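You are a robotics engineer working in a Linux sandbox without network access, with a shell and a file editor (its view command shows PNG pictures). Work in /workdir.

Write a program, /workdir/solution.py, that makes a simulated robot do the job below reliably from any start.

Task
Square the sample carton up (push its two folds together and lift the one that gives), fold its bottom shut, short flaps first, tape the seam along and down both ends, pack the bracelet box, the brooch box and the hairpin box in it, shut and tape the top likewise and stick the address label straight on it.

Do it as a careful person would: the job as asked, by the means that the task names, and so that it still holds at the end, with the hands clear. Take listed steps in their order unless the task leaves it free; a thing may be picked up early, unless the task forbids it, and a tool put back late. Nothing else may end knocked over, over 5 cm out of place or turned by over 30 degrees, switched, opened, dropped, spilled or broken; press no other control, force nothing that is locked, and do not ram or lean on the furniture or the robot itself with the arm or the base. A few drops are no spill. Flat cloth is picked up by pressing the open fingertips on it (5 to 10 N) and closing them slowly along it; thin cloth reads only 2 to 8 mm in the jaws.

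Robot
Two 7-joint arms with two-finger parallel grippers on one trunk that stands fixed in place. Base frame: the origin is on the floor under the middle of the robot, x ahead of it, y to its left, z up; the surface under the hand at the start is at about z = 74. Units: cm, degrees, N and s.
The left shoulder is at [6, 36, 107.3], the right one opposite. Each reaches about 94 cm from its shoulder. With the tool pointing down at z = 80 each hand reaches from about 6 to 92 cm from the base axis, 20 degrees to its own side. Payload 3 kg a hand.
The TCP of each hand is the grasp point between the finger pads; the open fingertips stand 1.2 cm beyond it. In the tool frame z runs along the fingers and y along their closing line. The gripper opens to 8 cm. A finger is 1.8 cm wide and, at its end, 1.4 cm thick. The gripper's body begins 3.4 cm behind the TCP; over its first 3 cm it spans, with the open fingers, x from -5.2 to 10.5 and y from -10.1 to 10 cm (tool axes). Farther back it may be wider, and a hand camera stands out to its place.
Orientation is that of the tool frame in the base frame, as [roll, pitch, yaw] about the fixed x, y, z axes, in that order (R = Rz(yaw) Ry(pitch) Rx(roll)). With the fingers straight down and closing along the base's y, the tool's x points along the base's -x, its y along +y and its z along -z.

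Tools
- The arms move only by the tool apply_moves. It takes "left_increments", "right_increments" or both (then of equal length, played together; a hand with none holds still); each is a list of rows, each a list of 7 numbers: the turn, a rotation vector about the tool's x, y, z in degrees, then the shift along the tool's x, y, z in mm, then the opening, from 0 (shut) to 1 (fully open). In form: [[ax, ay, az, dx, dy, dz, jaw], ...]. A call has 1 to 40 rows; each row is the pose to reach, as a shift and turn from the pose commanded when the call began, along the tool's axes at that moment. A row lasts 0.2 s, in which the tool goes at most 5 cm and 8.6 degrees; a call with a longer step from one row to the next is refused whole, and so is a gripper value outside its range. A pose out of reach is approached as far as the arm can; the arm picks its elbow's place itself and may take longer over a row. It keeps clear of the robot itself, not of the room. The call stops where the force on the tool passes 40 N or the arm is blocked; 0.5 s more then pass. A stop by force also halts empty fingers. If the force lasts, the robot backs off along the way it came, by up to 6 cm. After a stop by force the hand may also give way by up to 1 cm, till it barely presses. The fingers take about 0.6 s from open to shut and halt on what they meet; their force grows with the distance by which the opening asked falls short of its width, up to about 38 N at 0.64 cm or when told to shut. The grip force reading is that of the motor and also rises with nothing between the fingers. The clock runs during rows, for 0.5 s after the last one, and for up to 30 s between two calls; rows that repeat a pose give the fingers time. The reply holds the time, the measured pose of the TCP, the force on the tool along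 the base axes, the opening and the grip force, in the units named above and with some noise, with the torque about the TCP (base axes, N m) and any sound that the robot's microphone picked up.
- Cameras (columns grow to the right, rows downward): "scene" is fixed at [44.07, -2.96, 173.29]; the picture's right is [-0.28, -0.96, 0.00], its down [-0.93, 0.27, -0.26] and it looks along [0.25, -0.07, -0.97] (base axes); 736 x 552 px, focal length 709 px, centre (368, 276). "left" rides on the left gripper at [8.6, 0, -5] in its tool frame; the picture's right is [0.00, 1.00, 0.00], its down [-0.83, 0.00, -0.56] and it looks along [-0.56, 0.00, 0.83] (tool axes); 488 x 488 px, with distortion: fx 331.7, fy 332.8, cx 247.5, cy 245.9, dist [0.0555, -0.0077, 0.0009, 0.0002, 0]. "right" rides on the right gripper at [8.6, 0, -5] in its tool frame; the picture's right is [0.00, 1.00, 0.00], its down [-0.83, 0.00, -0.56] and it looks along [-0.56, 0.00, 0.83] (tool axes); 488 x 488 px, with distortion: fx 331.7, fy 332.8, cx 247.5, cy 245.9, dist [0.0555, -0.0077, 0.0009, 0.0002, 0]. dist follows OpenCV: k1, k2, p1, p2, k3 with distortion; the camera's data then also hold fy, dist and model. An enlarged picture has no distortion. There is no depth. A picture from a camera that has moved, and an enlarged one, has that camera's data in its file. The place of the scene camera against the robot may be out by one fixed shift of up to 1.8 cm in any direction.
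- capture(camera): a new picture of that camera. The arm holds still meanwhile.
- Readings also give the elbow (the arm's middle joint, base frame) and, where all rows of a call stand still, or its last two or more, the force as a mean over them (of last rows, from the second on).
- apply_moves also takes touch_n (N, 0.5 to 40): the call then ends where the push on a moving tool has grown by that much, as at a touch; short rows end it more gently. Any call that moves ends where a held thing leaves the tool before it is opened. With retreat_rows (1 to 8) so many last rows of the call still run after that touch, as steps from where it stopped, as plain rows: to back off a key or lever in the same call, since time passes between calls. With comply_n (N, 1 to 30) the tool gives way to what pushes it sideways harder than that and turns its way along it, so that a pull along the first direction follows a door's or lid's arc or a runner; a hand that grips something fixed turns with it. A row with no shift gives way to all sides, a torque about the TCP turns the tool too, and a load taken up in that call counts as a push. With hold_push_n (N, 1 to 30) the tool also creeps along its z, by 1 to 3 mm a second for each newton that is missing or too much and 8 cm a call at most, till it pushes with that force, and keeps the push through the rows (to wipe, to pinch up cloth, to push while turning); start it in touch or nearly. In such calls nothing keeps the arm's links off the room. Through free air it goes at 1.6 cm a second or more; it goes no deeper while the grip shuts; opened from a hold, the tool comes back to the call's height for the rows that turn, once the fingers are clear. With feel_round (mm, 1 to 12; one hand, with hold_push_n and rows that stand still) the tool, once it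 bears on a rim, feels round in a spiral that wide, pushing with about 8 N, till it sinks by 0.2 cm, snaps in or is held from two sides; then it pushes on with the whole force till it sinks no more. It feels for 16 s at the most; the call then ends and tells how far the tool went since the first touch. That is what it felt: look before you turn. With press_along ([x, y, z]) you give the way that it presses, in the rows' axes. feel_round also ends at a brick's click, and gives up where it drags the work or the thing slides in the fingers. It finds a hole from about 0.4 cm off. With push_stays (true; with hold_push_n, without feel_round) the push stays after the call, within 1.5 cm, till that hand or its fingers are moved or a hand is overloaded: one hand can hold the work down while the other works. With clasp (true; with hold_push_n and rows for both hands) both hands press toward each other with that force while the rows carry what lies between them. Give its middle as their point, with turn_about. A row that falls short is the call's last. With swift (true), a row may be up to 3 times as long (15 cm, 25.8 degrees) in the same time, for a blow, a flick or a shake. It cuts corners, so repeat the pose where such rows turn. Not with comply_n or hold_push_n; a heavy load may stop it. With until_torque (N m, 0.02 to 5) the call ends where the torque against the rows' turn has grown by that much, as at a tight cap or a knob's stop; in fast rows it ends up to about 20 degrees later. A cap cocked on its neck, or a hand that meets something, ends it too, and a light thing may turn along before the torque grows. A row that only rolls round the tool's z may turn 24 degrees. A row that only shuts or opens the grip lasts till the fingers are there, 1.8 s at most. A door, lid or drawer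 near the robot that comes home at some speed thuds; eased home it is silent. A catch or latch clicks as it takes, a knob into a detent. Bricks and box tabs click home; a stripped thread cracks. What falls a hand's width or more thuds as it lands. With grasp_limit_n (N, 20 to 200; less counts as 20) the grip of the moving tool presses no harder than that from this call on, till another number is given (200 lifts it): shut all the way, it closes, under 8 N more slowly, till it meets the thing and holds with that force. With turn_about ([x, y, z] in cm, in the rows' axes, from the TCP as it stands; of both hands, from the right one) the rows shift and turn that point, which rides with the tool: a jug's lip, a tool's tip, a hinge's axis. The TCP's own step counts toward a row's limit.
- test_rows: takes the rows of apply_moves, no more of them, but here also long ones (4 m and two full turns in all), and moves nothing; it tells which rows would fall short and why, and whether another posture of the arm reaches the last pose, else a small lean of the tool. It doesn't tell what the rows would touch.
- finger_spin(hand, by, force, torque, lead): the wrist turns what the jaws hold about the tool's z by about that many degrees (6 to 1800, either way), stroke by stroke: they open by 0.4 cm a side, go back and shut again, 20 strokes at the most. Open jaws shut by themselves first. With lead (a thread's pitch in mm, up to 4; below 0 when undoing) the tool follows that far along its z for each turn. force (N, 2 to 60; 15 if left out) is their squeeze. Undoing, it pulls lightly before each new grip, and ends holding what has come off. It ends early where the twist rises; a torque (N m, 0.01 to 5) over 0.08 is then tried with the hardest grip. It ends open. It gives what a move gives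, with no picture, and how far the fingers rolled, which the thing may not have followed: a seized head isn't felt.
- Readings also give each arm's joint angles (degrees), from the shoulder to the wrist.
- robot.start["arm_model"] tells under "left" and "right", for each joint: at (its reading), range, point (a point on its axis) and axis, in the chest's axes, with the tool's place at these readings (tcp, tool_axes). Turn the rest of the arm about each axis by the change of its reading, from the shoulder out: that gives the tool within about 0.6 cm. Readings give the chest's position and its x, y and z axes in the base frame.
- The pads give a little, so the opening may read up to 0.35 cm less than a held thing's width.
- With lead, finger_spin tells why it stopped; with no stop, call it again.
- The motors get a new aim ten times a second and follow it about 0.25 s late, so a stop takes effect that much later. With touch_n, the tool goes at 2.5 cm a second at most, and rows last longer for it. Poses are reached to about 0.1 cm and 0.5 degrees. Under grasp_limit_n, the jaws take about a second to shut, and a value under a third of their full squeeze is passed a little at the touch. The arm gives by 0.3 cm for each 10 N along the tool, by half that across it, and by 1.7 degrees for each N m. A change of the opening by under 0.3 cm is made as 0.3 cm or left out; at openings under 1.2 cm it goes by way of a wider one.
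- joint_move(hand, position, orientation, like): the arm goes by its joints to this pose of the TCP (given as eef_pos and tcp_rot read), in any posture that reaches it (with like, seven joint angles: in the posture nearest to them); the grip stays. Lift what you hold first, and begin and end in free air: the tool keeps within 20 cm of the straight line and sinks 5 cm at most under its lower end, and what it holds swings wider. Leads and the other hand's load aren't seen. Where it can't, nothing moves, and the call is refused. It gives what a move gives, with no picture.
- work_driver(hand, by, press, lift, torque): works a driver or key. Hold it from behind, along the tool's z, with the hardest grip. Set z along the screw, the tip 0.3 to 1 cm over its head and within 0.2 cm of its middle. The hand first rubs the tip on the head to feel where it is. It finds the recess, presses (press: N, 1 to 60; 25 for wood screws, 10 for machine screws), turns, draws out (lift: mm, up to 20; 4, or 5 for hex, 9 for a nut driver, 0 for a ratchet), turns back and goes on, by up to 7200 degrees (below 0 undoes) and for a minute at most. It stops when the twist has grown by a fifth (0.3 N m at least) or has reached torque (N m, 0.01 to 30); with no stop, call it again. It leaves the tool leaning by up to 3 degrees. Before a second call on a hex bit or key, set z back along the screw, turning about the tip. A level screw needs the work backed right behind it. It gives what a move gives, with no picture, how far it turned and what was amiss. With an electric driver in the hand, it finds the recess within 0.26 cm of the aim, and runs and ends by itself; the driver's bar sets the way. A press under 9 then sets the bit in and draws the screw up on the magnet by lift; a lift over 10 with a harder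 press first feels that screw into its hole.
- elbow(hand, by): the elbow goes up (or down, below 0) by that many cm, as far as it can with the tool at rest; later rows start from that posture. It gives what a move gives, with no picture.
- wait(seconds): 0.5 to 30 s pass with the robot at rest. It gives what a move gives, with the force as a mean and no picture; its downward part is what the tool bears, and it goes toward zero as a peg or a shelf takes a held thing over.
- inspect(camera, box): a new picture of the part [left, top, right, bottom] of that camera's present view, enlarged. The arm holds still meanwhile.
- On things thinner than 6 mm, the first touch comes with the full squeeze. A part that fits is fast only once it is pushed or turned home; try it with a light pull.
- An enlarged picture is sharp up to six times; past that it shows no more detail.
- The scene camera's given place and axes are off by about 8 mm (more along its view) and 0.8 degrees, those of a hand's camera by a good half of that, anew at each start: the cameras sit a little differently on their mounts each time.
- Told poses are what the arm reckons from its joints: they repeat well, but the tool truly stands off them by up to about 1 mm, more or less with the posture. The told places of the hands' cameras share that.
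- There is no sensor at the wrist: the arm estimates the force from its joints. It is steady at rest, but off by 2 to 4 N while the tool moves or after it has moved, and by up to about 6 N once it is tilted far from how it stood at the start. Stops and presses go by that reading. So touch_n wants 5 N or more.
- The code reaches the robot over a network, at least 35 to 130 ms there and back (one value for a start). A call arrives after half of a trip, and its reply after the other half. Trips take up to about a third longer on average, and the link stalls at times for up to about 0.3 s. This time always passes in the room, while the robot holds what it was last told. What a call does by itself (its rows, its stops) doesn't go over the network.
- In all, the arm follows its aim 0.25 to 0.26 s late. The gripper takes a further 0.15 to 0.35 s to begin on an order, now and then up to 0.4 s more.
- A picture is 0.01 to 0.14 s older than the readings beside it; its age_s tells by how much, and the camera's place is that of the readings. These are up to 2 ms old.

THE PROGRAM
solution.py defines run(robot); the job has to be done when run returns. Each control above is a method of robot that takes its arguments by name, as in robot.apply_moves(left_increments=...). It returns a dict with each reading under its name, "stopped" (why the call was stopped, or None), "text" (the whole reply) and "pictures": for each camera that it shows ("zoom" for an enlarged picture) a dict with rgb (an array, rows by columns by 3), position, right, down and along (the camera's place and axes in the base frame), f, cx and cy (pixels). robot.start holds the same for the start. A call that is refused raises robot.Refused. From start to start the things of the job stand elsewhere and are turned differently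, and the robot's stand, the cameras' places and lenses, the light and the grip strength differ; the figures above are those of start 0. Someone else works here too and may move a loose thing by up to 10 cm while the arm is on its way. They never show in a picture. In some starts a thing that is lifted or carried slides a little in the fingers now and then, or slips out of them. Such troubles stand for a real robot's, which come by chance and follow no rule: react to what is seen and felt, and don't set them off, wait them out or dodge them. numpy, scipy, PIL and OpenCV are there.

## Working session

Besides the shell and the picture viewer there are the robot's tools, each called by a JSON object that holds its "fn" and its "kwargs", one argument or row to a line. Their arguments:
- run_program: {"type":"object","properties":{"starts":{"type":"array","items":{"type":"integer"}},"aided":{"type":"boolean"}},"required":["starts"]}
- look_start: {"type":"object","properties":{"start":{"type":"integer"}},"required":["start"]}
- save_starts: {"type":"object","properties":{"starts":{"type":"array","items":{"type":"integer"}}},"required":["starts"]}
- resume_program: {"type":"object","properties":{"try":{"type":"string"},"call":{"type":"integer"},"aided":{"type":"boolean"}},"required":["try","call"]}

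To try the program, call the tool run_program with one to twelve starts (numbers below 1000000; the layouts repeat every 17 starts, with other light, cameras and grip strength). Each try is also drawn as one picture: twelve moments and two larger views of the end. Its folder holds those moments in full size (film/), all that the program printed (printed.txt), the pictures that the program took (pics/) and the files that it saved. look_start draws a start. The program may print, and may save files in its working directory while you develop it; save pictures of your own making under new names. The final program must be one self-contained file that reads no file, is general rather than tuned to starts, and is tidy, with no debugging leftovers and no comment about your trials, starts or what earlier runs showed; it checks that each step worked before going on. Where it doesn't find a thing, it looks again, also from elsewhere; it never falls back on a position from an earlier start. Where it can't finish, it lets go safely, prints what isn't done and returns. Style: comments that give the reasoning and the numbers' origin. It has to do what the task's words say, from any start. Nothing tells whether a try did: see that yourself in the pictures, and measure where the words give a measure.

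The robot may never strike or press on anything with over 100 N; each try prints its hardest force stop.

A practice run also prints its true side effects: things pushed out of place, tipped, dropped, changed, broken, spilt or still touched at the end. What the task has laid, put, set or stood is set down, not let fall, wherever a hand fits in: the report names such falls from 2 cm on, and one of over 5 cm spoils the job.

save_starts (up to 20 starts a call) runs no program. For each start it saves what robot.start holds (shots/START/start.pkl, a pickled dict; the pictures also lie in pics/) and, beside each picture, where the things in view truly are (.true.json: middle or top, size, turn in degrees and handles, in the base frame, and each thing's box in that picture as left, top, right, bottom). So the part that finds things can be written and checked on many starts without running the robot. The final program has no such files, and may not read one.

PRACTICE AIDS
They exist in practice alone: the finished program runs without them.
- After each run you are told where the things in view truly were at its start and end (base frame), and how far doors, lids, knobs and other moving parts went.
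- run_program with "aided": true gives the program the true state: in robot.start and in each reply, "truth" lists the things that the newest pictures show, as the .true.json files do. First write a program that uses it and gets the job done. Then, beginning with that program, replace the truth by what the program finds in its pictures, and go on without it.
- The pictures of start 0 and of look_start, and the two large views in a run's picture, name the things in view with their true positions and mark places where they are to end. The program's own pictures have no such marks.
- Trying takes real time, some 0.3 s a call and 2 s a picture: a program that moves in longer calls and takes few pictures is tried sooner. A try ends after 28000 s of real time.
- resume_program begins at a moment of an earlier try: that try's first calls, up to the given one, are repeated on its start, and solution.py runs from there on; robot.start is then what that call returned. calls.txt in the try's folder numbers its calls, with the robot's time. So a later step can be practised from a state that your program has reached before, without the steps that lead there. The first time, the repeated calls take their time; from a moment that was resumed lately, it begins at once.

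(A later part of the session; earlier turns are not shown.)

```bash
cd /workdir; sed -n 1,520p src/d_job.py
```

```text
# ---------------------------------------------------------------- the job

class Job:
    """The steps. Each looks before it touches and checks what it has done."""

    # With the seam at this heading the right hand can draw the gun along it while the left holds the flaps.
    SEAM = -60
    # With its elbow turned in, the left arm's wrist stays clear of its limits while it pushes on the left end wall.
    ELBOW_IN = [80, 17, -70, 110, 53, 94, -129]

    def __init__(self, robot):
        self.arms = Arms(robot)
        self.eyes = Eyes(self.arms)
        self.troubles = Snag, robot.Refused
        self.carton = self.gun = self.gun_home = self.label = self.leaflet = None
        self.next_carton = None     # what the step in hand is about to make of the carton
        self.boxes = {}             # those on the table
        self.packed = []
        self.creased, self.taped = set(), set()     # the carton's stages in which that has been done
        self.tape_checked = True
        self.labelled = False
        self.put_down = None        # how to be rid of what a hand holds
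        self.flat_place = self.work_place = None
        self.tries = collections.Counter()
        self.random = np.random.default_rng(0)

    def pick(self, options, merit):
        """One of the options with the most merit. Chance decides among near equals, so that a second try differs."""
        return max(options, key=lambda option: merit(option) + 0.2 * self.random.random())

    # ------------------------------------------------------------ looking round

    def look_round(self, setbacks):
        """Three views from each hand. After a setback they come from other places, and more cover the carton's top and the table's ends."""
        arms, views = self.arms, []
        shift, turn = ((0, 0), (4, 25), (-4, -20))[setbacks % 3]
        stations = [(50, 36, 114, 0, 16), (60, 46, 110, 90, 0), (66, 30, 108, 155, 0)]
        if setbacks:
            stations = [(55, 22, 122, 90, 0), (50, 42, 114, -100 - turn, 0), (68, 38, 112, -45 - turn, 10)] + stations
        arms.rise(110, *HANDS)
        for x, y, z, yaw, lean in stations:
            # Mirrored about y = -19, the middle of the things' usual spread.
            arms.hop({hand: Pose(vec(x + shift, -19 + side * y, z), tool(X, lean, -direction(-side * (yaw + turn))), OPEN)
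                      for hand, side in (('right', -1), ('left', 1))}, 108)
            views += self.eyes.look(*HANDS)
        return views

    def take_stock(self, setbacks):
        """Find all the things afresh."""
        eyes, views = self.eyes, self.look_round(setbacks)
        if not eyes.table:
            eyes.calibrate(views)
        eyes.find_table(views)
        self.gun = (eyes.fallen_gun if setbacks else eyes.gun)(views)
        self.label, self.leaflet = eyes.label(views), eyes.leaflet(views)
        self.find_carton(views)
        if self.boxes and self.carton.stage == 'upright':
            self.note_packed(self.boxes, self.view_carton())
        self.boxes = {name: (eyes.fallen_box if setbacks else eyes.box)(name, views) for name in BOXES if name not in self.packed}
        if self.carton.stage == 'lying':
            # The flat carton and the right hand beside it need 25.5 cm from the gun; farther right than
            # y = -26 the left hand would not reach. The standing carton keeps 8 cm to the left of that.
            y = max(self.gun.place(GUN.strokes()[0])[:, 1].max() + 25.5, -26)
            self.flat_place, self.work_place = vec(57, y, 0), vec(55, np.clip(y + 8, -15, -10), 0)

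    def find_carton(self, views):
        """Of the states that the carton may be in, take the one that fits best."""
        eyes = self.eyes
        searches = [functools.partial(search, views, k, () if k.stage in self.taped else k.loose, 120)
                    for k in (self.carton, self.next_carton) if k for search in (eyes.carton, eyes.stray_carton)]
        if not self.taped:
            searches += [functools.partial(eyes.lying_carton, views, skew) for skew in (2, 20)[:1 + len(searches)]]
        k = self.carton = eyes.likeliest('the carton', views, Carton.shape, searches)
        self.next_carton = None
        if all(side in k.loose and k.flaps[side] > 91 for side in SHORT_FLAPS):
            self.creased.add(k.stage)

    def view_carton(self, *loose, hands=HANDS, apart=13):
        """Look at the carton from beyond its ends and measure its place and the angles named as loose."""
        k = self.carton
        z = max(104, k.height + 16)
        goals = {'right': Pose(k.c + apart * k.a + z * Z, upright(k.a), OPEN),
                 'left': Pose(k.c - apart * k.a + z * Z, upright(-k.a), OPEN)}
        self.arms.hop({hand: goal for hand, goal in goals.items() if hand in hands}, z)
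        views = self.eyes.look(*hands)
        self.carton, self.next_carton = self.eyes.carton(views, k, loose), None
        return views

    # ------------------------------------------------------------ gift boxes

    def fixtures(self):
        """The feeder with the label's overhang, and the leaflet's front."""
        return [(self.label @ lying_at((1.3, 0, -FEEDER[2] / 2), 0), FEEDER + 2.6 * X),
                (self.leaflet @ PANEL @ lying_at(-5 * Z, 0), (28.2, 42, 10))]

    def open_carton_block(self, c, heading):
        """The upright carton with its long flaps spread."""
        return (lying_at(c + (TABLE + 8.7) * Z, heading), vec(LONG + 1, WIDE + 2 * FLAP + 1, 17.4))

    def work_blocks(self):
        """The room near the table that the carton, the hands and the gun will sweep."""
        blocks = [patch(self.work_place, self.SEAM, 24, 32), patch(self.work_place, self.SEAM, 50, 8)]
        if self.carton.stage == 'lying':
            blocks += [patch(pose.p, pose.heading, 37, 24.6) for pose in self.drag_way()]
            blocks += [patch(self.flat_place, -90, 48, 24.6), patch(self.flat_place, -90, 61, 4)]    # hands, camera
        return blocks

    @staticmethod
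    def box_outline(name, box):
        return box.place(spots(0 * X, *BOXES[name][:2], 5))

    def obstacles(self, name):
        """What stands in the way of a hand that takes this box."""
        blocks = self.fixtures() + [(box, BOXES[other]) for other, box in self.boxes.items() if other != name]
        if self.carton.stage == 'upright':
            blocks.append(self.open_carton_block(self.carton.c, self.carton.heading))
        return blocks

    def solids(self, but=None):
        """Everything on the table, as blocks."""
        gun = [(self.gun @ pose, size) for pose, size in (HANDLE, GUN_BODY) if but != 'gun']
        boxes = [(box, BOXES[name]) for name, box in self.boxes.items() if name != but]
        return self.fixtures() + gun + boxes + (self.carton.solids() if but != 'carton' else [])

    @staticmethod
    def box_grip(name, end, inset, lean, depth):
        """A hand's pose in the box's axes: `inset` from one end, leaning toward the other, tips `depth` below the lid."""
        length, width, height = BOXES[name]
        return Pose(vec(end * (inset - length / 2), 0, height / 2 + TIP - depth), tool(end * X, lean, end * X),
                    min(OPEN, width + 2.4))

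    def room_for(self, hand, pose, blocks):
        arms = self.arms
        return min(clearance(arms.outline(hand, pose), blocks), arms.spare_reach(hand, pose),
                   1 + arms.spare_roll(hand, pose) / 15)

    def packing_grips(self, name):
        """The hand's body is wider than the carton, so the TCP stays 6 cm over its floor.

        The two boxes that go on the floor are held by one end and hang aslant, so that their other end
        reaches down to it. The bracelet box goes on top of them and is held level.
        """
        inset, lean, depth = (4.0, 0, 1.9) if name == 'bracelet' else (1.3, 20, 1.2)
        return [self.box_grip(name, end, inset, lean, depth) for end in (1, -1)]

    def parking_grips(self, name):
        return [self.box_grip(name, end, BOXES[name][0] / 2 + off, lean, 1.9)
                for lean, off in ((0, 0), (15, 0), (0, -2), (0, 2), (25, 0)) for end in (1, -1)]

    def spot_quality(self, name, box, work):
        """Room left, in cm, for a box that waits here until it is packed."""
        outline = self.box_outline(name, box)
        others = self.obstacles(name)
        room = min(clearance(outline, work), self.eyes.margin(outline).min() - 1, clearance(outline, others) - 2)
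        if room > -3:
            others.append(self.open_carton_block(self.work_place, self.SEAM))
            room = min(room, max(self.room_for('left', box @ grip, others) for grip in self.packing_grips(name)))
        return room

    def boxes_in_the_way(self):
        work = self.work_blocks()
        return [name for name, box in self.boxes.items() if self.spot_quality(name, box, work) < 0.5]

    def clear_workplace(self):
        """Move a gift box out of the room that the work on the carton needs."""
        name = max(self.boxes_in_the_way(), key=lambda name: self.boxes[name].p[1])
        work, blocks = self.work_blocks(), self.obstacles(name)

        def choose(box):
            # The left hand does it if it can; the right one only gets a box part of the way.
            return max(((min(self.room_for(hand, box @ grip, blocks), enough), hand, grip)
                        for hand, enough in (('left', 1.5), ('right', 0.5)) for grip in self.parking_grips(name)), key=first)

        def merit(spot):
            # Up to 2 cm of room count; beyond that, spots far out on the left leave most for the next box.
            return (min(self.spot_quality(name, spot, work), 2) + 3 * min(self.room_for(hand, spot @ grip, blocks) - 1, 0)
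                    + 0.02 * spot.p[1] - 1e-4 * angle_between(spot.R, self.boxes[name].R))
        hand, grip = self.take_box(name, choose)
        spot = max((lying_at((x, y, self.boxes[name].p[2]), heading) for x in range(40, 82, 2)
                    for y in range(0, 44 if hand == 'left' else 22, 2) for heading in range(0, 360, 45)), key=merit)
        self.set_box(hand, name, grip, spot)
        self.boxes[name] = self.eyes.box(name, self.eyes.look(hand), spot)

    def slide(self, hand, way, z):
        """Press the fingertips on something whose top is at about height z and draw it along the table."""
        arms = self.arms
        arms.go(hand, way[0] + 4 * Z)
        if arms.go(hand, way[0] + 0.8 * Z, step=0.5, touch_n=12):
            raise Snag(f'something is in the way of the {hand} hand')
        if not arms.go(hand, way[0].at_height(z + TIP - 0.8), step=0.12, touch_n=6):
            raise Snag('there is nothing under the fingertips')
        arms.shift(hand, -0.25 * Z)      # 8 N, at the arm's 0.3 cm per 10 N
        sunk = (arms.aim[hand].p[2] - way[0].p[2]) * Z
        arms.go(hand, [pose + sunk for pose in way[1:]], step=1, turn=2)
        arms.shift(hand, 5 * Z)

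    def nudge(self, point, shift, blocks, gap=0.6):
        """Slide a thing by this point of its top, with the hand and in the way that has most room."""
        options = [(hand, Pose(point + TIP * Z, tool(direction(yaw), lean, direction(yaw)), gap))
                   for lean in (0, 15, -15, -25, 30, 45) for hand in HANDS for yaw in range(0, 360, 20)]

        def merit(option):
            hand, pose = option
            return min(3, *(self.room_for(hand, pose + d, blocks) for d in (0, shift))) + pose.R[2, 2] * -2
        hand, pose = self.pick(options, merit)
        self.arms.give_way(OTHER[hand], point)
        self.arms.hop({hand: pose + 8 * Z}, max(102, self.carton.height + 14))
        self.slide(hand, [pose, pose + shift], point[2])

    def free_box(self, name, choose):
        """Slide a box by its lid away from what leaves the hand no room to grasp it."""
        box, blocks = self.boxes[name], self.obstacles(name)
        near = blocks + [(pose + 1 * Z, size) for pose, size in self.carton.shape().blocks]

        def merit(shift):
            outlines = np.vstack([self.box_outline(name, box + t * shift) for t in (0.5, 1)])
            return min(choose(box + shift)[0], 1.5, 2 + 3 * clearance(outlines, near), self.eyes.margin(outlines).min())
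        shift = max((d * direction(heading) for d in (4, 7, 10) for heading in range(0, 360, 30)), key=merit)
        self.nudge(box.p + BOXES[name][2] / 2 * Z, shift, blocks)
        self.boxes[name] = box + shift

    def boxes_on_edge(self):
        return [name for name, box in self.boxes.items() if box.R[2, 2] < 0.5]

    def tip_box(self):
        """Draw a box that stands on a long side over by its upper edge, as one tips a book."""
        name = self.boxes_on_edge()[0]
        box, blocks, (_, width, height) = self.boxes[name], self.solids(but=name), BOXES[name]
        out = self.pick([box.R[:, 2], -box.R[:, 2]], lambda out: min(
            1, clearance((box + width * out).place(spots(0 * X, BOXES[name][0], 0)), blocks) / 3,
            self.eyes.margin(box.p + width * out) / 5))
        # The fingertips follow its arc to 50 degrees; it falls over by itself past 35.
        self.nudge(box.p + width / 2 * Z + (height / 2 + 0.2) * out, width * sind(50) * out - 0.8 * Z, blocks)
        self.take_stock(1)

    def close_in(self, hand, name, grip):
        """Come down over a box, looking at it on the way. False if it turns out to lie elsewhere."""
        def still_there(height):
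            was = self.boxes[name]
            self.arms.go(hand, was @ grip + height * Z, settle=2)
            box = self.boxes[name] = self.eyes.box(name, self.eyes.look(hand), was)
            return np.linalg.norm(box.p - was.p) < 1 and angle_between(box.R, was.R) < 10
        if still_there(11):
            with contextlib.suppress(Snag):     # from so near, a box that has been moved may be out of view
                return still_there(3.5)
        return False

    def take_box(self, name, choose):
        """Look at a box from above and grasp it as `choose` says (room to spare, hand, grip)."""
        arms = self.arms
        for attempt in range(5):
            if choose(self.boxes[name])[0] < 0.4 and attempt < 2:
                self.free_box(name, choose)
            _, hand, grip = choose(self.boxes[name])
            pose = self.boxes[name] @ grip
            high = max(102, self.carton.height + 14)
            if np.linalg.norm(level(arms.aim[hand].p - pose.p)) > 12 or angle_between(arms.aim[hand].R, pose.R) > 30:
                if self.carton.stage != 'upright' or np.linalg.norm(level(arms.aim[OTHER[hand]].p - pose.p)) < 30:
                    arms.park(OTHER[hand])
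                arms.hop({hand: pose.at_height(high)}, high)
            if self.close_in(hand, name, grip) and not arms.go(hand, self.boxes[name] @ grip, step=0.2, touch_n=8):
                # Told to shut, the jaws would strike the card; an opening 0.7 cm under its width squeezes with 17 N.
                width = BOXES[name][1]
                arms.grip(hand, width - 0.7, grasp_limit_n=20)
                if abs(arms.width(hand) - width) < 0.45:
                    self.put_down = functools.partial(self.set_box, hand, name, grip, self.boxes[name])
                    return hand, grip
                arms.grip(hand, grip.gap)
            arms.go(hand, arms.aim[hand].at_height(pose.p[2] + 11))
        raise Snag(f'could not grasp the {name} box')

    def carry_box(self, hand, name, grip, goal):
        self.arms.carry(hand, goal + 3 * Z, grip.inverse().place(box_shape(name).strokes()[0]), self.solids(but=name))

    def set_box(self, hand, name, grip, spot):
        arms, pose = self.arms, spot @ grip
        self.carry_box(hand, name, grip, pose)
        arms.go(hand, pose.opened(None) + 2 * Z)
        arms.go(hand, pose.opened(None) + (-0.3 * Z), step=0.25, touch_n=6)
        self.put_down = None
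        arms.grip(hand, pose.gap)
        arms.go(hand, pose + 11 * Z, settle=2)

    def pack(self):
        """Brooch and hairpin box go side by side on the floor, the bracelet box across them.

        So all stay about 1 cm clear of the short flaps, which swing down past level when they are creased.
        """
        arms = self.arms
        # The TCP's place along a and n, its height, and the camera's heading from a.
        places = {'brooch': (1.9, -2.0, 80.8, 194), 'hairpin': (-2.9, 2.4, 80.8, 10), 'bracelet': (0, 1.25, 81.0, -90)}
        name = next(name for name in places if name not in self.packed)
        along, across, z, turn = places[name]

        def choose(box):
            return max(((self.room_for('left', box @ grip, self.obstacles(name)), 'left', grip)
                        for grip in self.packing_grips(name)), key=first)

        def goal():
            k = self.carton
            return Pose(k.c + along * k.a + across * k.n + z * Z, upright(direction(k.heading + turn)))
        self.view_carton(hands=['right'], apart=24)
        _, grip = self.take_box(name, choose)
        self.carry_box('left', name, grip, goal())
        self.carton = self.eyes.carton(self.eyes.look(*HANDS), self.carton)
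        arms.go('left', [goal().at_height(arms.aim['left'].p[2]), goal() + 4 * Z], step=2)
        if arms.go('left', goal(), step=0.4, touch_n=8) and arms.pose('left').p[2] > z + 1.5:
            raise Snag(f'the {name} box does not go into the carton')
        self.put_down = None
        arms.grip('left', BOXES[name][1] + 0.5)
        arms.go('left', goal().at_height(100), settle=2)
        self.note_packed([name], self.eyes.look('left'))
        if name not in self.packed:
            raise Snag(f'the {name} box is not in the carton')

    def note_packed(self, names, views):
        self.packed += [name for name in names if self.eyes.shows_inside(name, views, self.carton)]
        self.boxes = {name: box for name, box in self.boxes.items() if name not in self.packed}

    # ------------------------------------------------------------ setting the carton up

    def drag_way(self):
        """Poses of the flat carton on a way to its place that passes gun, feeder and leaflet."""
        k = self.carton
        start, change = vec(*k.c[:2], k.heading), vec(*(self.flat_place - k.c)[:2], wrap(-90 - k.heading))
        things = np.vstack([self.gun.place(GUN.strokes()[0]), self.label.place(FED_LABEL.strokes()[0]),
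                            self.leaflet.place(np.linspace(-21 * Y, 21 * Y, 22))])

        def way(via):
            shares = np.vstack([np.linspace((0, 0, 0), via, 5), np.linspace(via, (1, 1, 1), 5)[1:]])
            return [lying_at((x, y, 0), heading) for x, y, heading in start + shares * change]

        def merit(via):
            room = min(clearance(things, [patch(pose.p, pose.heading, 37, 24.6) for pose in way(via)]), 1.5)
            return room - 0.1 * np.linalg.norm(np.subtract(via, 0.5))
        return way(max(itertools.product((0, 0.5, 1, 1.2), (0, 0.5, 1), (0, 0.5, 1)), key=merit))

    def drag_flat(self):
        """Slide the flat carton, under two fingertips, to where both hands reach its folds."""
        arms = self.arms
        arms.park('left')
        for attempt in range(7):
            k = self.carton
            arms.hop({'right': Pose(k.c - 6 * X + 104 * Z, upright(-X), OPEN)}, 104)
            k = self.carton = self.eyes.carton(self.eyes.look('right'), k)
            if self.lies_in_place(1.5, 4) or self.boxes_in_the_way():
                return
            # The wrist takes 70 degrees in one go, half of them to either side.
            way = [pose for pose in self.drag_way() if abs(wrap(pose.heading - k.heading)) < 71]
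            turn = wrap(way[-1].heading - k.heading)
            touch = Pose(3 * X + (k.height + TIP) * Z, upright(-direction(-turn / 2 - k.heading)))
            self.slide('right', [pose @ touch for pose in way], TABLE + 1.2)
            self.carton = replace(k, c=way[-1].p, heading=way[-1].heading)
        raise Snag('the flat carton does not follow the fingers')

    def lies_in_place(self, distance, angle):
        return np.linalg.norm(self.carton.c - self.flat_place) < distance and abs(wrap(self.carton.heading + 90)) < angle

    def open_tube(self):
        """Push the two folds together and lift the right one, which gives, until the creases have taken a set."""
        arms = self.arms
        self.view_carton()
        if not self.lies_in_place(2.5, 7):
            return
        k = self.carton
        h, R = k.a, upright(-k.a)
        # The left fingertips reach down to the table; the right ones meet only the upper layer's edge.
        def beside(distance, up=0):
            return {'right': Pose(k.c + distance * h + (76 + up) * Z, R, 4.8),
                    'left': Pose(k.c - distance * h + (75.25 + up) * Z, R, 4.8)}
        arms.hop(beside(21.3, 4), 100)
        arms.move(beside(21.3, 0.8), step=1)
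        arms.move(beside(21.3), step=0.15)
        if not arms.move(beside(18), step=0.3, touch_n=8):
            raise Snag('the folds are not between the hands')
        fold = level(arms.pose('left').p + arms.pose('right').p) / 2 - 18.5 * h + TABLE * Z

        # A TCP is 0.8 cm from the fold that it touches; 0.8 cm further in, the hands push with 20 N.
        def right(angle, squeeze, up):
            corner = fold + 22 * h + CARD * Z + 15 * (cosd(angle) * h + sind(angle) * Z)
            return Pose(corner + (0.8 - squeeze + CARD * sind(angle)) * h + up * Z, R)

        def left(angle, squeeze, lean):
            back = CARD * sind(angle) + 0.8 * cosd(lean) + 0.9 * sind(lean) - squeeze
            return Pose(fold - back * h + (0.05 + TIP * cosd(lean) + 0.6 * sind(lean)) * Z, tool(h, lean, -h))
        # The wall's angle, the squeeze, the left hand's lean away from the rising wall, the right TCP over its fold.
        arc = ((2, .8, 0, 1.12), (6, .8, 0, 1.12), (14, .8, 0, 1.1), (22, .4, 0, 1.0), (35, .25, 5, .7),
               (45, .25, 12, .5), (55, .25, 20, .3), (68, .25, 21, .3))
        for part, step in ((arc[:1], 0.3), (arc[1:], 0.6)):
            arms.move({'right': [right(angle, squeeze, up) for angle, squeeze, _, up in part],
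                       'left': [left(angle, squeeze, lean) for angle, squeeze, lean, _ in part]},
                      step=step, turn=2, settle=2)
        arms.go('right', [right(angle, -0.3, 1) for angle in (55, 45, 35, 25)] + [right(20, -2, 1)], step=0.7)
        arms.move({'left': arms.aim['left'] + (10 * Z - 2 * h), 'right': arms.aim['right'] + 10 * Z})
        self.carton = replace(k, c=level(fold) + 18 * h, skew=20)
        self.view_carton('skew')
        if self.carton.skew < 10:
            raise Snag('the carton has not opened')

    def stand_tube(self):
        """Take the upper bottom flap by its edge; the tube then hangs bottom up and is stood on its top flaps."""
        arms, k = self.arms, self.carton
        e = k.n
        # 1 cm right of the tube's middle, so that it hangs level.
        edge = k.c + 1 * k.a - (WALL / 2 + FLAP) * e + (k.height + 0.8) * Z

        def at(inward, z, lean, gap):
            return Pose(level(edge) + inward * e + z * Z, tool(e, lean, -k.a), gap)
        arms.park('right', high=104)
        arms.hop({'left': at(-2, edge[2], 45, OPEN)}, 100)
        arms.go('left', at(3.3, edge[2], 45, OPEN), step=1)
        arms.go('left', [at(3.3, 84, 55, 4), at(3.0, 87, 60, 1.6)], step=1, turn=3)
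        arms.grip('left', 0)
        if not 0.05 < arms.width('left') < 0.8:
            raise Snag('the flap is not between the fingers')
        a, n, skew = direction(self.SEAM), direction(self.SEAM + 90), 28
        goal = Pose(self.work_place + WIDE / 2 * n - 6 * a, upright(-a))
        standing = Carton(self.work_place + WIDE / 2 * (n - direction(self.SEAM + skew)), self.SEAM, 'bottom up', skew)
        self.next_carton, self.put_down = standing, functools.partial(self.lower, 'left')
        arms.go('left', [at(8, 97, 30, None), goal.at_height(101)], step=2, turn=4)
        self.lower('left')
        arms.grip('left', 2)
        arms.shift('left', 7 * Z)
        self.carton = standing
        self.view_carton('skew')

    def lower(self, *hands):
        """Bring the held carton straight down until it stands."""
        arms, self.put_down = self.arms, None
        drop = min(arms.aim[hand].p[2] for hand in hands) - TABLE - 4
        arms.move({hand: arms.aim[hand] + (-drop * Z) for hand in hands}, step=0.3, touch_n=6)

    def push_short_flap(self, hand, k, aside):
        """Fold a bottom short flap in with open jaws, then stay behind its wall as a fence."""
        m = k.inward(hand)
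        hinge = k.c - 11 * m + k.rim * Z

        def at(inward, up, lean):
            return Pose(hinge + aside * k.n + inward * m + up * Z, tool(m, lean, -Z), OPEN)
        self.arms.go(hand, [at(-1.8, -0.5, 48), at(-1.8, 4, 52), at(0.8, 3.6, 62), at(2, 2, 63), at(2, 0.6, 55),
                            at(2, 0.2, 52), at(1.8, -0.3, 48)], step=0.7, turn=3)
        self.arms.wait(4)
        self.arms.go(hand, [at(1.5, 3.5, 50), at(-3, 3, 50), at(-3, -2, 50), at(-1.8, -2, 50)], step=1.5)

    def square_up(self):
        """The right hand holds the far wall by its flap, the left swings the end wall square and a little past.

        The tube would spring back; the first short flap, once it is in, keeps it square.
        """
        arms, was = self.arms, self.carton
        a, n = was.a, was.n
        k = replace(was, c=was.c + WIDE / 2 * (direction(was.heading + was.skew) - n), skew=90)
        pinch = Pose(k.c + WIDE / 2 * n + 2 * a + (k.height - 1.7) * Z, tool(-a, 25, Z), 2.4)

        def wall(angle, off=0):
            along, normal = -direction(k.heading + angle), direction(k.heading + angle - 90)
            corner = k.c + 7.5 * n - 11 * a
            return Pose(corner + 7.2 * along - (1.8 + off) * normal + (k.rim - 2.2) * Z, tool(normal, 45, -Z), OPEN)
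        arms.hop({'left': wall(was.skew, 3.5).at_height(108), 'right': pinch + (5 * Z + 2 * a)}, 110, {'left': self.ELBOW_IN})
        arms.go('right', pinch, step=1)
        arms.grip('right', 0)
        if not 0.05 < arms.width('right') < 0.8:
            raise Snag('the far flap is not between the fingers')
        arms.go('left', wall(was.skew, 3.5))
        arms.go('left', [wall(angle) for angle in np.linspace(was.skew, 108, 9)], step=1, turn=3)
        arms.wait(6)
        arms.go('left', [wall(100), wall(90)], step=1, turn=3)
        self.push_short_flap('left', k, 0.4)
        arms.grip('right', 2.4)
        arms.hop({'right': Pose(k.c + 14.5 * a + k.rim * Z, tool(-a, 48, -Z), OPEN)}, 110)
        self.push_short_flap('right', k, 0)
        arms.move({hand: arms.aim[hand] + (-3 * k.inward(hand)) for hand in HANDS})
        self.carton = replace(k, skew=87.4).folded(left=65, right=65)
        self.view_carton(*SHORT_FLAPS)

    def stands_in_place(self):
        return np.linalg.norm(self.carton.c - self.work_place) < 3.5 and abs(wrap(self.carton.heading - self.SEAM)) < 6

    @staticmethod
    def clamp(k, z, roll=0, pitch=14, off=0):
        """Both hands' open fingertips on the end walls. Only the pads grip, and past 14 degrees they lose touch."""
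        poses, axis = {}, direction(k.heading + k.skew - 90)
        pitch *= cosd(roll)     # so the wrists are raised, whichever way up the hands are
        for hand, m in (('right', -axis), ('left', axis)):
            # 0.5 cm inside the wall's face gives a clamping force of about 12 N.
            R = tool(m, 90 - pitch, Z)
            p = (0.5 - 11.36 - off - 0.9 * sind(abs(pitch))) * m - TIP * R[:, 2]
            poses[hand] = Pose(k.c + z * Z, turned(axis, roll)) @ Pose(p, R, OPEN)
        return poses

    def take_carton(self, z, roll=0):
        """From these postures the last joints have room for the half turn between camera up and camera down."""
        arms, k = self.arms, self.carton
        arms.hop(self.clamp(k, z + 5, roll, 26, 5), 106,
                 {'right': [9, 46, -8, 94, 56, 88, 32 - roll], 'left': [16, 24, 16, 136, 144, 41, 8 - roll]})
        arms.move(self.clamp(k, z, roll, off=2), step=1.5)
        arms.move(self.clamp(k, z, roll), step=0.5, settle=2)

    def release_carton(self, k, z):
        self.put_down, self.carton = None, k
        self.arms.together([self.clamp(k, z, off=2.5), self.clamp(k, z + 4, 0, 26, 4)], step=1)
        self.view_carton()

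    def slide_carton(self):
        """Take the standing carton between the hands and slide it back to the workplace."""
        self.view_carton()
        k = self.carton
        z = k.rim - 2
        way = [replace(k, c=k.c + t * (self.work_place - k.c), heading=k.heading + t * wrap(self.SEAM - k.heading))
               for t in np.linspace(0, 1, 9)]
        self.take_carton(z)
        self.next_carton = way[-1]
        self.arms.together([self.clamp(on_the_way, z) for on_the_way in way], step=1, turn=3, settle=2)
        self.release_carton(way[-1], z)

    # ------------------------------------------------------------ flaps

    def crease_short_flaps(self):
```

```bash
cd /workdir; sed -n 520,1009p src/d_job.py
```

```text
    def crease_short_flaps(self):
        """Fold both short flaps so far past level that they rest there.

        A crease keeps about two thirds of the angle that it is held at for some seconds. Each hand
        straddles an end wall and closes its inner finger on it, with the flap in between. The top flaps
        come from farther back and lack the walls' friction, so they are pressed closer.
        """
        arms, k = self.arms, self.carton
        closest = 1.3 if k.stage == 'bottom up' else 1.0

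        def both(inner, up, gap=OPEN):
            poses = {}
            for hand in ('right', 'left'):
                m = k.inward(hand)
                # The cameras are on the near side, turned outward a little to clear each other.
                camera = -k.n * cosd(12) - m * sind(12)
                poses[hand] = Pose(k.c + (inner - gap / 2 - 11) * m + (k.rim + up) * Z, tool(m, 8, camera), gap)
            return poses

        def follow(*points, **options):
            arms.together([both(*point) for point in points], **options)
        if min(k.flaps[side] for side in SHORT_FLAPS) < 40:
            arms.hop(both(-2.8, 4.2), k.rim + 20)
            follow((-0.5, 4.0), (1.4, 3.4), (2.4, 2.0), step=0.8)
        else:
            arms.hop(both(2.4, 6), k.rim + 20)
        follow((2.4, -2.2), step=0.8, settle=2)
        pinch = closest, -2.2, 2 * closest + 0.6
        with contextlib.suppress(Slip):     # the robot takes a flap that slides along a finger for a thing lost
            follow((1.3, -2.2, 3.2), pinch, step=0.8, settle=3)
        follow(pinch, step=0.8, settle=3)
        arms.wait(8)
        follow((2.3, -2.2), step=1, settle=5)
        follow((2.3, 6), step=1, settle=3)
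        self.carton = k.folded(left=100, right=100)
        self.view_carton(*SHORT_FLAPS)
        if min(self.carton.flaps[side] for side in SHORT_FLAPS) < 86:
            raise Snag('a short flap has sprung back')
        self.creased.add(k.stage)

    def spread_long_flaps(self):
        """Bend the long flaps outward, far past where they should rest, to make room for a hand."""
        arms = self.arms
        k = self.carton

        def both(angle, lean, inward=0, up=0):
            poses = {}
            # Leaning keeps the arms apart. The right one leans less: its wrist would come into line with the forearm.
            for hand, side, share in (('right', 'near', 0.6), ('left', 'far', 1)):
                m = k.inward(side)
                point = k.on_flap(side, angle, 5.5, 1) + (inward + 0.18) * m + up * Z
                poses[hand] = tip_at(point, tool(m, share * lean, -m), 0.9, OPEN)
            return poses
        arms.hop(both(0, 25, 2, 4), 107)
        arms.together([both(0, 25, 2)] + [both(*step) for step in (
            (0, 25), (-20, 25), (-40, 25), (-60, 15), (-80, 8), (-100, 0), (-115, 0), (-130, 0))], step=0.8, settle=2)
        arms.move(both(-60, 0, 0, 4))
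        self.carton = k.folded(near=-75, far=-75)
        self.view_carton(*LONG_FLAPS)

    @staticmethod
    def behind_flap(k, side, angle, along, out=4.8):
        """Open jaws on the outside of a long flap. They may grip too well to slide, so they follow its arc.

        While the flaps point outward the fingers stand nearly upright: leaning, they would wedge the carton up.
        """
        m = k.inward(side)
        lean = float(np.interp(angle, (-10, 10, 90), (4, 25, 38)))
        R = tool(m, lean, -Z)
        if angle < -lean:       # the flap's edge lies on the fingers' sides
            point = k.on_flap(side, angle, FLAP, -1) + (FLAP - out) * R[:, 2]
        else:
            point = k.on_flap(side, angle, out, -1)
        return tip_at(point + along * k.a, R, float(np.interp(angle + lean, (70, 110), (-0.9, 0.9))), OPEN)

    def shut_long_flaps(self):
        """Shut both long flaps, one under each hand, then hold both down with the left hand alone."""
        arms, k = self.arms, self.carton
        sides = {'right': 'near', 'left': 'far'}

        def at(hand, angle):
            return self.behind_flap(k, sides[hand], angle, 5.5 if hand == 'right' else 0)
        # Both hands meet their flaps at once and end at once, so that their pushes on the carton cancel.
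        ways = {hand: [at(hand, angle) for angle in np.linspace(k.flaps[side] - 5, 90, 13)] for hand, side in sides.items()}
        arms.hop({hand: way[0] + (-2.5 * k.inward(sides[hand])) for hand, way in ways.items()}, k.rim + 18)
        # A short flap that stands too high would jam them, and would then have to be creased again.
        self.creased.discard(k.stage)
        arms.move(ways, step=0.6, settle=2)
        self.creased.add(k.stage)
        self.carton = k.folded(near=40, far=40)
        arms.move({hand: way[-1] + (-0.45 * Z) for hand, way in ways.items()}, step=0.3)
        arms.wait(8)

        # The left hand lets its flap rise and comes back from the left end, a finger on either side of the seam.
        def straddle(angle):
            return tip_at(k.on_flap('far', angle, 6, -1) - 8 * k.a - 1.7 * k.n, tool(k.a, 20, -k.a), 0.9, 3.4)
        back = [at('left', angle) for angle in (75, 60, 45, 30, 15)]
        arms.go('left', back + [back[-1] + (6 * Z + k.n)], step=1.5)
        arms.hop({'left': straddle(10).at_height(k.rim + 18)}, k.rim + 18)
        seen = self.eyes.carton(self.eyes.look('left'), k.folded(near=90, far=40))
        if np.linalg.norm(seen.c - k.c) > 1.5 or abs(seen.heading - k.heading) > 5:
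            raise Snag('the carton has slid away under the hands')
        arms.go('left', straddle(10) + 3 * Z, step=4.5)
        arms.go('left', [straddle(angle) for angle in (10, 25, 40, 55, 70, 80, 90)], step=0.8)
        arms.shift('left', -0.6 * Z, step=0.3, settle=2)
        arms.go('right', [arms.aim['right'] + 1.5 * Z, arms.aim['right'] + (8 * Z - 5 * k.n)])
        self.carton, self.next_carton = k.folded(near=90, far=90), self.carton
        self.view_carton(hands=['right'], apart=18)

    # ------------------------------------------------------------ the tape gun

    def gun_ready(self):
        """Whether the gun lies so that the right hand can take it for taping."""
        gun = self.gun
        return (on_its_plate(gun) and abs(gun.heading) < 40 and gun.p[0] > 40 and gun.p[1] < -44
                and self.arms.spare_reach('right', gun @ gun_grip()) > 0)

    def gun_in_place(self):
        return np.linalg.norm(self.gun.p - self.gun_home.p) < 2.5 and angle_between(self.gun.R, self.gun_home.R) < 10

    def grasp_handle(self, grip):
        """Look at the gun from above, again if it has moved, and shut the jaws on its handle."""
        arms = self.arms
        for attempt in range(4):
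            arms.go('right', arms.within_reach('right', self.gun @ grip + 11 * Z), settle=2)
            was, self.gun = self.gun, self.eyes.gun(self.eyes.look('right'), self.gun)
            pose = self.gun @ grip
            if np.linalg.norm(self.gun.p - was.p) < 1.5:
                arms.go('right', pose + 4.5 * Z)
                if not arms.go('right', pose + 1.1 * Z, step=0.5, touch_n=8):
                    break
        else:
            raise Snag("the fingers do not get down beside the gun's handle")
        arms.go('right', pose, step=0.3)
        arms.grip('right', 0, grasp_limit_n=200)
        if not 1.7 < arms.width('right') < 3.6:       # it measures 2.2 by 3.1
            raise Snag("the gun's handle is not between the fingers")

    def take_gun(self):
        # Leaning 2 degrees more and 0.2 cm deeper than it will hold it, the hand presses on the handle's tail.
        grip = Pose(vec(5.3, 0, -0.15), tool(X, 29, X), 4.8)
        pose = self.gun @ grip
        # Elbow out and wrist turned over: from the usual posture the last joint would not go far enough.
        bearing = heading_of(pose.p - SHOULDER['right'])
        self.arms.hop({'right': pose + 18 * Z}, 104, {'right': [bearing - 50, 45, 38, 120, -90, 10, bearing - 120 - self.gun.heading]})
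        self.grasp_handle(grip)
        self.gun_home = self.gun_home or self.gun

    def gun_way(self, gun, grip):
        """The hand's way, in three legs, from just over a lying gun to upright beyond the carton's right end.

        The gun is heavy and might slip, so it stays 4.5 cm over the table, just enough to pass a gift box.
        It is drawn back from the leaflet before it swings round.
        """
        k, start = self.carton, (gun @ grip).p
        stations = [(*start[:2], gun.heading, 0), (min(start[0], 57), max(start[1], -68), gun.heading, 27),
                    (58, -52, k.heading - 45, 35), (*(k.c + 25 * k.a)[:2], k.heading - 90, 90)]

        def pose(x, y, heading, pitch):
            R = turned(Z, heading) @ turned(Y, pitch)
            return Pose(vec(x, y, TABLE + 4.5 + (R @ (grip.p - NOSE_TIP))[2]), R @ grip.R)
        return [[pose(*values) for values in np.linspace(a, b, 6)] for a, b in itertools.pairwise(stations)]

    def carry_gun(self, legs):
        for leg in legs:
            self.arms.lower_elbow('right', 112)
            self.arms.go('right', leg)

    def lay_gun(self, grip, legs):
        """Take the held gun along a way and lay it down where it was first taken from."""
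        arms, pose = self.arms, self.gun_home @ grip
        self.put_down = None
        self.carry_gun(legs)
        arms.go('right', pose + 1.5 * Z)
        arms.go('right', pose + (-1 * Z), step=0.3, touch_n=5)
        arms.grip('right', 4.8)
        arms.go('right', pose.opened(4.8) + 18 * Z, settle=2)
        self.gun = self.eyes.gun(self.eyes.look('right'), self.gun_home)

    def put_gun_back(self):
        self.arms.park('left')
        self.take_gun()
        self.arms.shift('right', 4.5 * Z, step=1.5)
        self.lay_gun(gun_grip(), [[self.gun_home @ gun_grip() + 4.5 * Z]])

    def tail_grips(self, gun):
        """The ways to take a gun by the tail of its handle, each after the room that it leaves."""
        u, tail = unit(level(gun.R[:, 0])), gun.place(TAIL)
        tail[2] = max(tail[2], TABLE + TIP + 0.5)
        others, own = self.solids(but='gun'), [(gun @ pose, size) for pose, size in (HANDLE, GUN_BODY)]
        for lean, side in itertools.product((10, 0, 20, -10, 30, -25, 40), (-1, 1)):
            pose = Pose(tail, tool(u, lean, side * u), 4.8)
            hand = self.arms.outline('right', pose)
            room = min(self.room_for('right', pose, others), 2 * clearance(hand, own), 6 * (hand[:, 2].min() - TABLE), 2.5)
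            yield room - abs(lean - 10) / 100, pose

    def gun_room(self, gun):
        return max(map(first, self.tail_grips(gun)))

    def free_gun(self):
        """Slide a fallen gun by its roll toward the open part of the table.

        On edge it would only rock, so it is first tipped onto a side, onto the plate if there is room.
        """
        gun, blocks = self.gun, self.solids(but='gun')
        roll, w = gun.place(ROLL), gun.R[:, 2]
        top = roll + min(2.4 / max(abs(w[2]), 0.01), 5.35 / max(np.linalg.norm(level(w)), 0.01)) * Z

        def tipping(shift):
            landing = ring(level(roll + shift) + GUN_LEVEL * Z, 5.35)
            return min(clearance(landing, blocks), self.eyes.margin(landing).min() - 3, 1) - 0.1 * shift @ w

        def sliding(shift):
            passing = min(clearance((gun + t * shift).place(GUN_OUTLINE), blocks) for t in (0.3, 0.6, 1))
            return (self.gun_room(gun + shift) + 2 * min(passing, 0.5) + min(self.eyes.margin(roll + shift) - 12, 0)
                    - 0.1 * np.linalg.norm(level(gun.p + shift) - (58, -55, 0)))
        if abs(w[2]) < 0.5:
            # The fingertips rise a little with the roll's rim as it tips.
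            shift = self.pick([8 * side * unit(level(w)) + 0.6 * Z for side in (1, -1)], tipping)
        else:
            shift = self.pick([d * direction(heading) for d in (7, 14) for heading in range(0, 360, 20)], sliding)
        self.nudge(top, shift, blocks + [(gun @ HANDLE[0], HANDLE[1])])
        self.take_stock(1)

    def right_gun(self):
        """Hang a fallen gun from the tail of its handle and lay it down again, plate down, where it can be taken."""
        arms, gun, blocks = self.arms, self.gun, self.solids(but='gun')
        _, pose = self.pick(self.tail_grips(gun), first)
        arms.give_way('left', pose.p)
        arms.hop({'right': pose + 14 * Z}, max(104, self.carton.height + 14))
        self.grasp_handle(gun.inverse() @ pose)
        length = NOSE_TIP[0] - TAIL[0] + 0.7      # it creeps a little in the jaws
        # It can only swing about the jaws' closing line. That settles on which side the camera must end.
        on_edge, closing = arms.width('right') > 2.65, gun.R.T @ pose.R[:, 1]
        facing = np.sign(closing[2] if on_edge else -closing[1])
        ahead = direction(0 if facing < 0 else -20)       # so the last joint has room
        camera = facing * ahead

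        def rising(nose, angle, lean):
            """The hand holds the tail of a gun that stands on its nose, at this angle from the vertical."""
            back, up = length * sind(angle), length * cosd(angle) - NOSE_TIP[2] * sind(angle)
            return Pose(level(nose) - back * ahead + (TABLE + up) * Z, tool(ahead, lean, camera))
        # The jaws' friction lifts the nose when it is still 20 to 40 degrees short of hanging straight.
        # The hand leans by the first figure, so that the gun hangs nearly straight once the hand is upright.
        held, u = arms.aim['right'], unit(level(gun.R[:, 0]))
        leaning = Pose(held.p + 8 * Z, tool(u, 20, level(held.R[:, 0])))
        arms.go('right', arms.column('right', held, leaning.p[2])
                + arms.column('right', leaning, max(gun.place(ROLLER)[2], TABLE + 3) + length), step=1)
        nose = max((vec(76, y, 0) for y in (-58, -66, -50, -74)),
                   key=lambda nose: min(3, clearance(nose + TABLE * Z + spots(-14 * X, 34, 20), blocks)))
        hanging = spots(0 * X, 16, 16, 4) + length * Z
        arms.carry('right', rising(nose - 8 * ahead, 0, 0) + 3 * Z, hanging, blocks)
        # Leaning the hand brings the nose ahead on whichever side it hung. On the arc that follows, the
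        # nose comes down at the same spot whatever its angle.
        arms.go('right', [rising(nose, 0, 40) + 2 * Z] + [
            rising(nose, angle, np.interp(angle, (25, 55), (40, 12))) for angle in range(0, 91, 10)], step=1.5)
        laid = arms.aim['right']
        if on_edge:
            # Taken across the plate, it now stands on its roller. Past 20 degrees it tips onto the plate.
            arms.go('right', Pose(laid.p + 1.5 * Z + 3 * np.cross(Z, ahead), turned(ahead, -35) @ laid.R), turn=3)
        arms.grip('right', OPEN)
        arms.go('right', [arms.aim['right'] + (-5 * arms.aim['right'].R[:, 2]), laid.opened(OPEN) + (16 * Z + 8 * ahead)], settle=2)
        self.gun = self.eyes.gun(self.eyes.look('right'), lying_at(
            nose - (length + TAIL[0]) * ahead + GUN_LEVEL * Z, heading_of(ahead)))

    # ------------------------------------------------------------ taping

    def check_tape(self):
        gaps = self.eyes.tape_gaps(self.view_carton(), self.carton)
        self.tape_checked = True
        if gaps:
            self.taped.remove(self.carton.stage)
            self.next_carton = self.carton.folded(near=40, far=40)
            raise Snag('there is no tape ' + ' or '.join(gaps))

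    def tape_seam(self):
        """Roll the tape up the right end wall, along the seam and down the left end wall, and cut it there."""
        self.shut_long_flaps()
        arms, eyes, k = self.arms, self.eyes, self.carton
        top, grip = k.rim + 0.2, gun_grip()
        self.next_carton = k.folded(near=40, far=40)

        def roller(s, up, lean=0):
            """The roller's axle s along the way from the middle and `up` over the top; the gun leans forward."""
            R = turned(-k.n, lean) @ np.column_stack([-Z, k.a, -k.n])
            return Pose(k.c - s * k.a + (top + up) * Z - R @ ROLLER, R) @ grip

        def way_back():
            """Clear of the carton, over its top if need be, and home by the legs that the gun has come."""
            held = arms.aim['right'] @ grip.inverse()
            legs = [leg[::-1] for leg in self.gun_way(self.gun_home, grip)[::-1]]
            s = (k.c - held.place(ROLLER)) @ k.a
            if held.p[1] < -44:
                return legs[2 if held.heading > -45 else 1:]
            if s < -11:
                return [[roller(-19, -3)]] + legs
            return [[roller(s + 3, 3.5, 30), roller(0, 3.5), roller(-19, 3.5)]] + legs
        self.take_gun()
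        self.put_down = lambda: self.lay_gun(grip, way_back())
        arms.shift('right', 4.5 * Z, step=1.5)
        self.carry_gun(self.gun_way(self.gun, grip))
        arms.go('right', roller(-16, 0.8), settle=3)
        facing, own = eyes.look(*HANDS)
        turn = eyes.gun_turn(facing, own.tool)
        grip = gun_grip(eyes.gun_slide(own, turn), turn)
        arms.go('right', roller(-15, -5.3, -10))
        # The axle is 12.55 from the middle when the roller touches an end wall; the rest is pressure. Sideways
        # the gun yields in the jaws at about 5 N, so the way leads ever deeper to keep that force up.
        arms.go('right', [roller(-13.2, -5.3, -10), roller(-11.1, -5.3, -10)], step=0.4, settle=2)
        arms.go('right', roller(-10.4, -0.7, -10), step=0.4, settle=1)
        # The roller would catch on the flaps' edge: it passes 0.5 cm over it and then comes down.
        arms.go('right', [roller(-12.2, -0.3, -5), roller(-12.2, 0.8), roller(-11.6, 1.8), roller(-10.6, 1.8)], step=0.4)
        arms.go('right', roller(-10.6, 1.0), step=0.3, settle=2)
        arms.go('right', roller(-2, 1.0), step=0.7)

        # The tape now holds the flaps. The left hand clears the way and steadies the carton from the far side.
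        hold = Pose(k.c - 2 * k.a + 6.3 * k.n + (top + 1.5) * Z, tool(-k.n, 35, -Z), 4.8)
        arms.go('left', [arms.aim['left'] + 6 * Z, replace(arms.aim['left'], p=k.c - 16 * k.a + 14 * k.n + (top + 12) * Z)])
        arms.swing('left', hold + (6 * Z + 3 * k.n), [-20, 60, 50, 80, 20, 90, -110])
        arms.go('left', hold + 1 * Z)
        arms.go('left', hold + (-1 * Z), step=0.4, settle=2)
        grip = gun_grip(eyes.gun_slide(*eyes.look('right'), turn), turn)
        # The blade trails the roller: the gun leans forward to keep it off the wall, and back again to cut.
        # Leaning, it yields in the jaws, so the roller goes well past the edge before it comes down.
        arms.go('right', [roller(3, 1, 20), roller(9, 1, 50)], step=1, turn=3)
        arms.go('right', [roller(11.5, 1, 55), roller(13.4, 0.8, 62), roller(13.2, -0.6, 66), roller(11.6, -0.8, 66),
                          roller(11.2, -2, 66), roller(11, -5, 66)], step=0.4, turn=2, settle=2)
        arms.go('right', [roller(11.4, -5, 54), roller(11.5, -5, 46), roller(11.9, -5, 30)], step=0.5, turn=2, settle=2)
        self.taped.add(k.stage)
        self.tape_checked, self.next_carton = False, None
        arms.go('right', roller(15, -5, 30), step=0.5)
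        arms.shift('left', 8 * Z + 3 * k.n)
        self.lay_gun(grip, way_back())

    def turn_over(self):
        """Clamp the end walls between the open hands and roll the carton over about its seam."""
        arms, k = self.arms, self.carton
        held = 84.8         # the cameras, which hang below the hands at first, just clear the table
        stood = TABLE + k.rim + CARD - held
        turned_over = Carton(self.work_place, self.SEAM, 'upright', 180 - k.skew)
        self.take_carton(held, 180)
        self.next_carton, self.put_down = turned_over, functools.partial(self.lower, *HANDS)
        # Its open flaps swing 13.4 cm from the line between the hands.
        arms.together([self.clamp(k, held + 4, 180), *(self.clamp(turned_over, 91, roll) for roll in range(180, -1, -30)),
                       self.clamp(turned_over, stood + 1.5)], step=2, turn=6)
        arms.move(self.clamp(turned_over, stood - 0.4), step=0.15, touch_n=6)
        self.release_carton(turned_over, arms.aim['right'].p[2] - 0.3)

    # ------------------------------------------------------------ label

    def label_grip(self):
        # Any flatter than 50 degrees from the vertical, the hand's body would meet the table.
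        R = tool(X, 50, Y)
        return self.label @ Pose(vec(1.6 - LABEL[0] / 2, 0, 0.3) - TIP * R[:, 2], R, 3.6)

    def room_at_label(self, shift=0 * X):
        """What the shut carton, so shifted, leaves of the room that the hand needs before the label."""
        k, pose = self.carton, self.label_grip()
        hand = np.vstack([self.arms.outline('left', pose + back * self.label.R[:, 0]) for back in (0, -3, -6)])
        return clearance(hand, [(lying_at(k.c + shift + (TABLE + 5) * Z, k.heading), vec(LONG, WIDE, WALL) + CARD)])

    def make_room_at_label(self):
        """Slide the shut carton aside by as little as will do."""
        self.view_carton()
        k, others = self.carton, self.solids(but='carton')

        def merit(shift):
            outline = lying_at(k.c + shift + TABLE * Z, k.heading).place(spots(0 * X, LONG, WIDE))
            return min(self.room_at_label(shift), self.eyes.margin(outline).min() + 2, clearance(outline, others), 3)
        shift = max((d * direction(heading) for d in range(3, 22, 2) for heading in range(-180, -44, 15)), key=merit)
        self.nudge(k.c + (k.rim + CARD / 2) * Z, shift, others, OPEN)
        self.carton = replace(k, c=k.c + shift)
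        self.view_carton()

    def stick_label(self):
        """Peel the label off by its overhang and lay it, far end first, along the top's far flap."""
        arms = self.arms
        arms.park('right')
        pose, u = self.label_grip(), self.label.R[:, 0]
        arms.hop({'left': pose + (9 * Z - 6 * u)}, 102, {'left': [-heading_of(pose.p - SHOULDER['left']) - 40, 58, 48, 95, -125, 35, 12]})
        for attempt in range(3):
            was, self.label = self.label, self.eyes.label(self.eyes.look('left'), self.label)
            pose, u = self.label_grip(), self.label.R[:, 0]
            if self.room_at_label() < 0.5:
                return
            if np.linalg.norm(self.label.p - was.p) < 1.5:
                break
            arms.go('left', pose + (9 * Z - 6 * u), settle=2)
        arms.go('left', pose + (1 * Z - 4 * u))
        arms.go('left', pose, step=1)
        arms.grip('left', 0)
        arms.go('left', [pose.opened(0) + rise for rise in (2 * Z, 5 * Z + u, 9 * Z + 2 * u, 15 * Z + 2 * u)], step=1)
        self.view_carton(hands=['right'], apart=22)
        k = self.carton
        top = k.rim + CARD / 2

        def lay(along, up, gap=0):
            return Pose(k.c + WIDE / 4 * k.n + along * k.a + (top + up) * Z, tool(k.a, 50, k.n), gap)

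        def dab(along, up, lean):
            return tip_at(k.c + WIDE / 4 * k.n + along * k.a + (top + up) * Z, tool(-k.a, lean, k.a), 0.9 * (lean > 0), 3.2)
        # Its free end hangs 7.2 cm ahead of the TCP and 8.6 cm below it.
        arms.go('left', lay(-1.7, 13))
        arms.go('left', [lay(-1.7, 8.8), lay(-2, 8.2), lay(-3.2, 6), lay(-4.4, 4), lay(-5, 2.6)], step=0.7)
        # The glue holds the lower finger too: the right hand pins the label while the left one pulls away.
        arms.go('right', [dab(8, 8, 20), dab(4, 1, 20)])
        arms.go('right', dab(4, -0.4, 20), step=0.4, settle=2)
        arms.grip('left', 1)
        arms.go('left', [lay(-6.5, 2.8, 1), lay(-8.5, 3.5, 1), lay(-12, 8, 1), lay(-14, 14, 1)], step=0.5)
        arms.park('left')
        for along in (4.6, 2.3, 0, -2.3, -4.6):
            arms.go('right', [arms.aim['right'] + 2 * Z, dab(along, 1.5, 0)])
            arms.go('right', dab(along, -0.3, 0), step=0.5, settle=3)
        self.eyes.stuck_label(self.view_carton(), lying_at(k.c + WIDE / 4 * k.n + top * Z, k.heading))
        self.labelled = True

    # ------------------------------------------------------------ all of it

    def next_step(self):
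        """What the state of the things calls for."""
        k = self.carton
        astray = self.gun_home and not self.gun_in_place()
        if astray and not self.gun_ready():
            return self.right_gun if self.gun_room(self.gun) > 1 else self.free_gun
        if self.boxes_on_edge():
            return self.tip_box
        if not self.tape_checked:
            return self.check_tape
        if astray and 'upright' in self.taped:
            return self.put_gun_back
        if k.stage != 'upright' and self.boxes_in_the_way():
            return self.clear_workplace
        if k.stage == 'lying':
            return self.drag_flat if not self.lies_in_place(2.5, 7) else self.open_tube if k.skew < 10 else self.stand_tube
        if 'upright' in self.taped:
            return None if self.labelled else self.stick_label if self.room_at_label() > 0.5 else self.make_room_at_label
        if k.skew < 80:
            return self.square_up
        if not self.stands_in_place() and self.tries[self.slide_carton] < 5:
            return self.slide_carton
        if k.stage in self.taped:
            return self.turn_over
        if k.stage == 'upright' and self.boxes:
            return self.spread_long_flaps if max(k.flaps[side] for side in LONG_FLAPS) > -50 else self.pack
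        return self.tape_seam if k.stage in self.creased else self.crease_short_flaps

    def let_go(self, trouble):
        """Set down what is still held, open the jaws, and draw the hands back and up."""
        arms = self.arms
        put_down, self.put_down = self.put_down, None
        if put_down and not isinstance(trouble, Slip):
            with contextlib.suppress(*self.troubles):
                put_down()
        for hand in HANDS:
            with contextlib.suppress(*self.troubles):
                arms.grip(hand, min(OPEN, arms.width(hand) + 2), grasp_limit_n=200)
                if arms.aim[hand].p[2] < 104:
                    arms.shift(hand, -4 * arms.aim[hand].R[:, 2], step=1)
                    arms.rise(110, hand)
            if arms.aim[hand].p[2] < 104:
                with contextlib.suppress(*self.troubles):
                    arms.unwind(hand, 110)

    def left_undone(self):
        parts = {'shutting and taping the bottom': 'bottom up' in self.taped,
                 **{f'packing the {name} box': name in self.packed for name in BOXES},
                 'shutting and taping the top': 'upright' in self.taped, 'sticking the label on': self.labelled}
        return [part for part, done in parts.items() if not done]

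    def work(self):
        """Work through the steps; after a setback let go, look round and go on from what is seen."""
        for setbacks in range(16):
            try:
                self.take_stock(setbacks)
                while (step := self.next_step()) and self.tries[step] < 10:
                    self.tries[step] += 1
                    step()
                return
            except self.troubles as trouble:
                print('Setback:', trouble)
                self.let_go(trouble)


def run(robot):
    job = Job(robot)
    job.work()
    with contextlib.suppress(*job.troubles):
        job.arms.park(*HANDS)
    undone = job.left_undone()
    print('Not done: ' + ', '.join(undone) + '.' if undone else 'The carton is packed, taped and labelled.')
```

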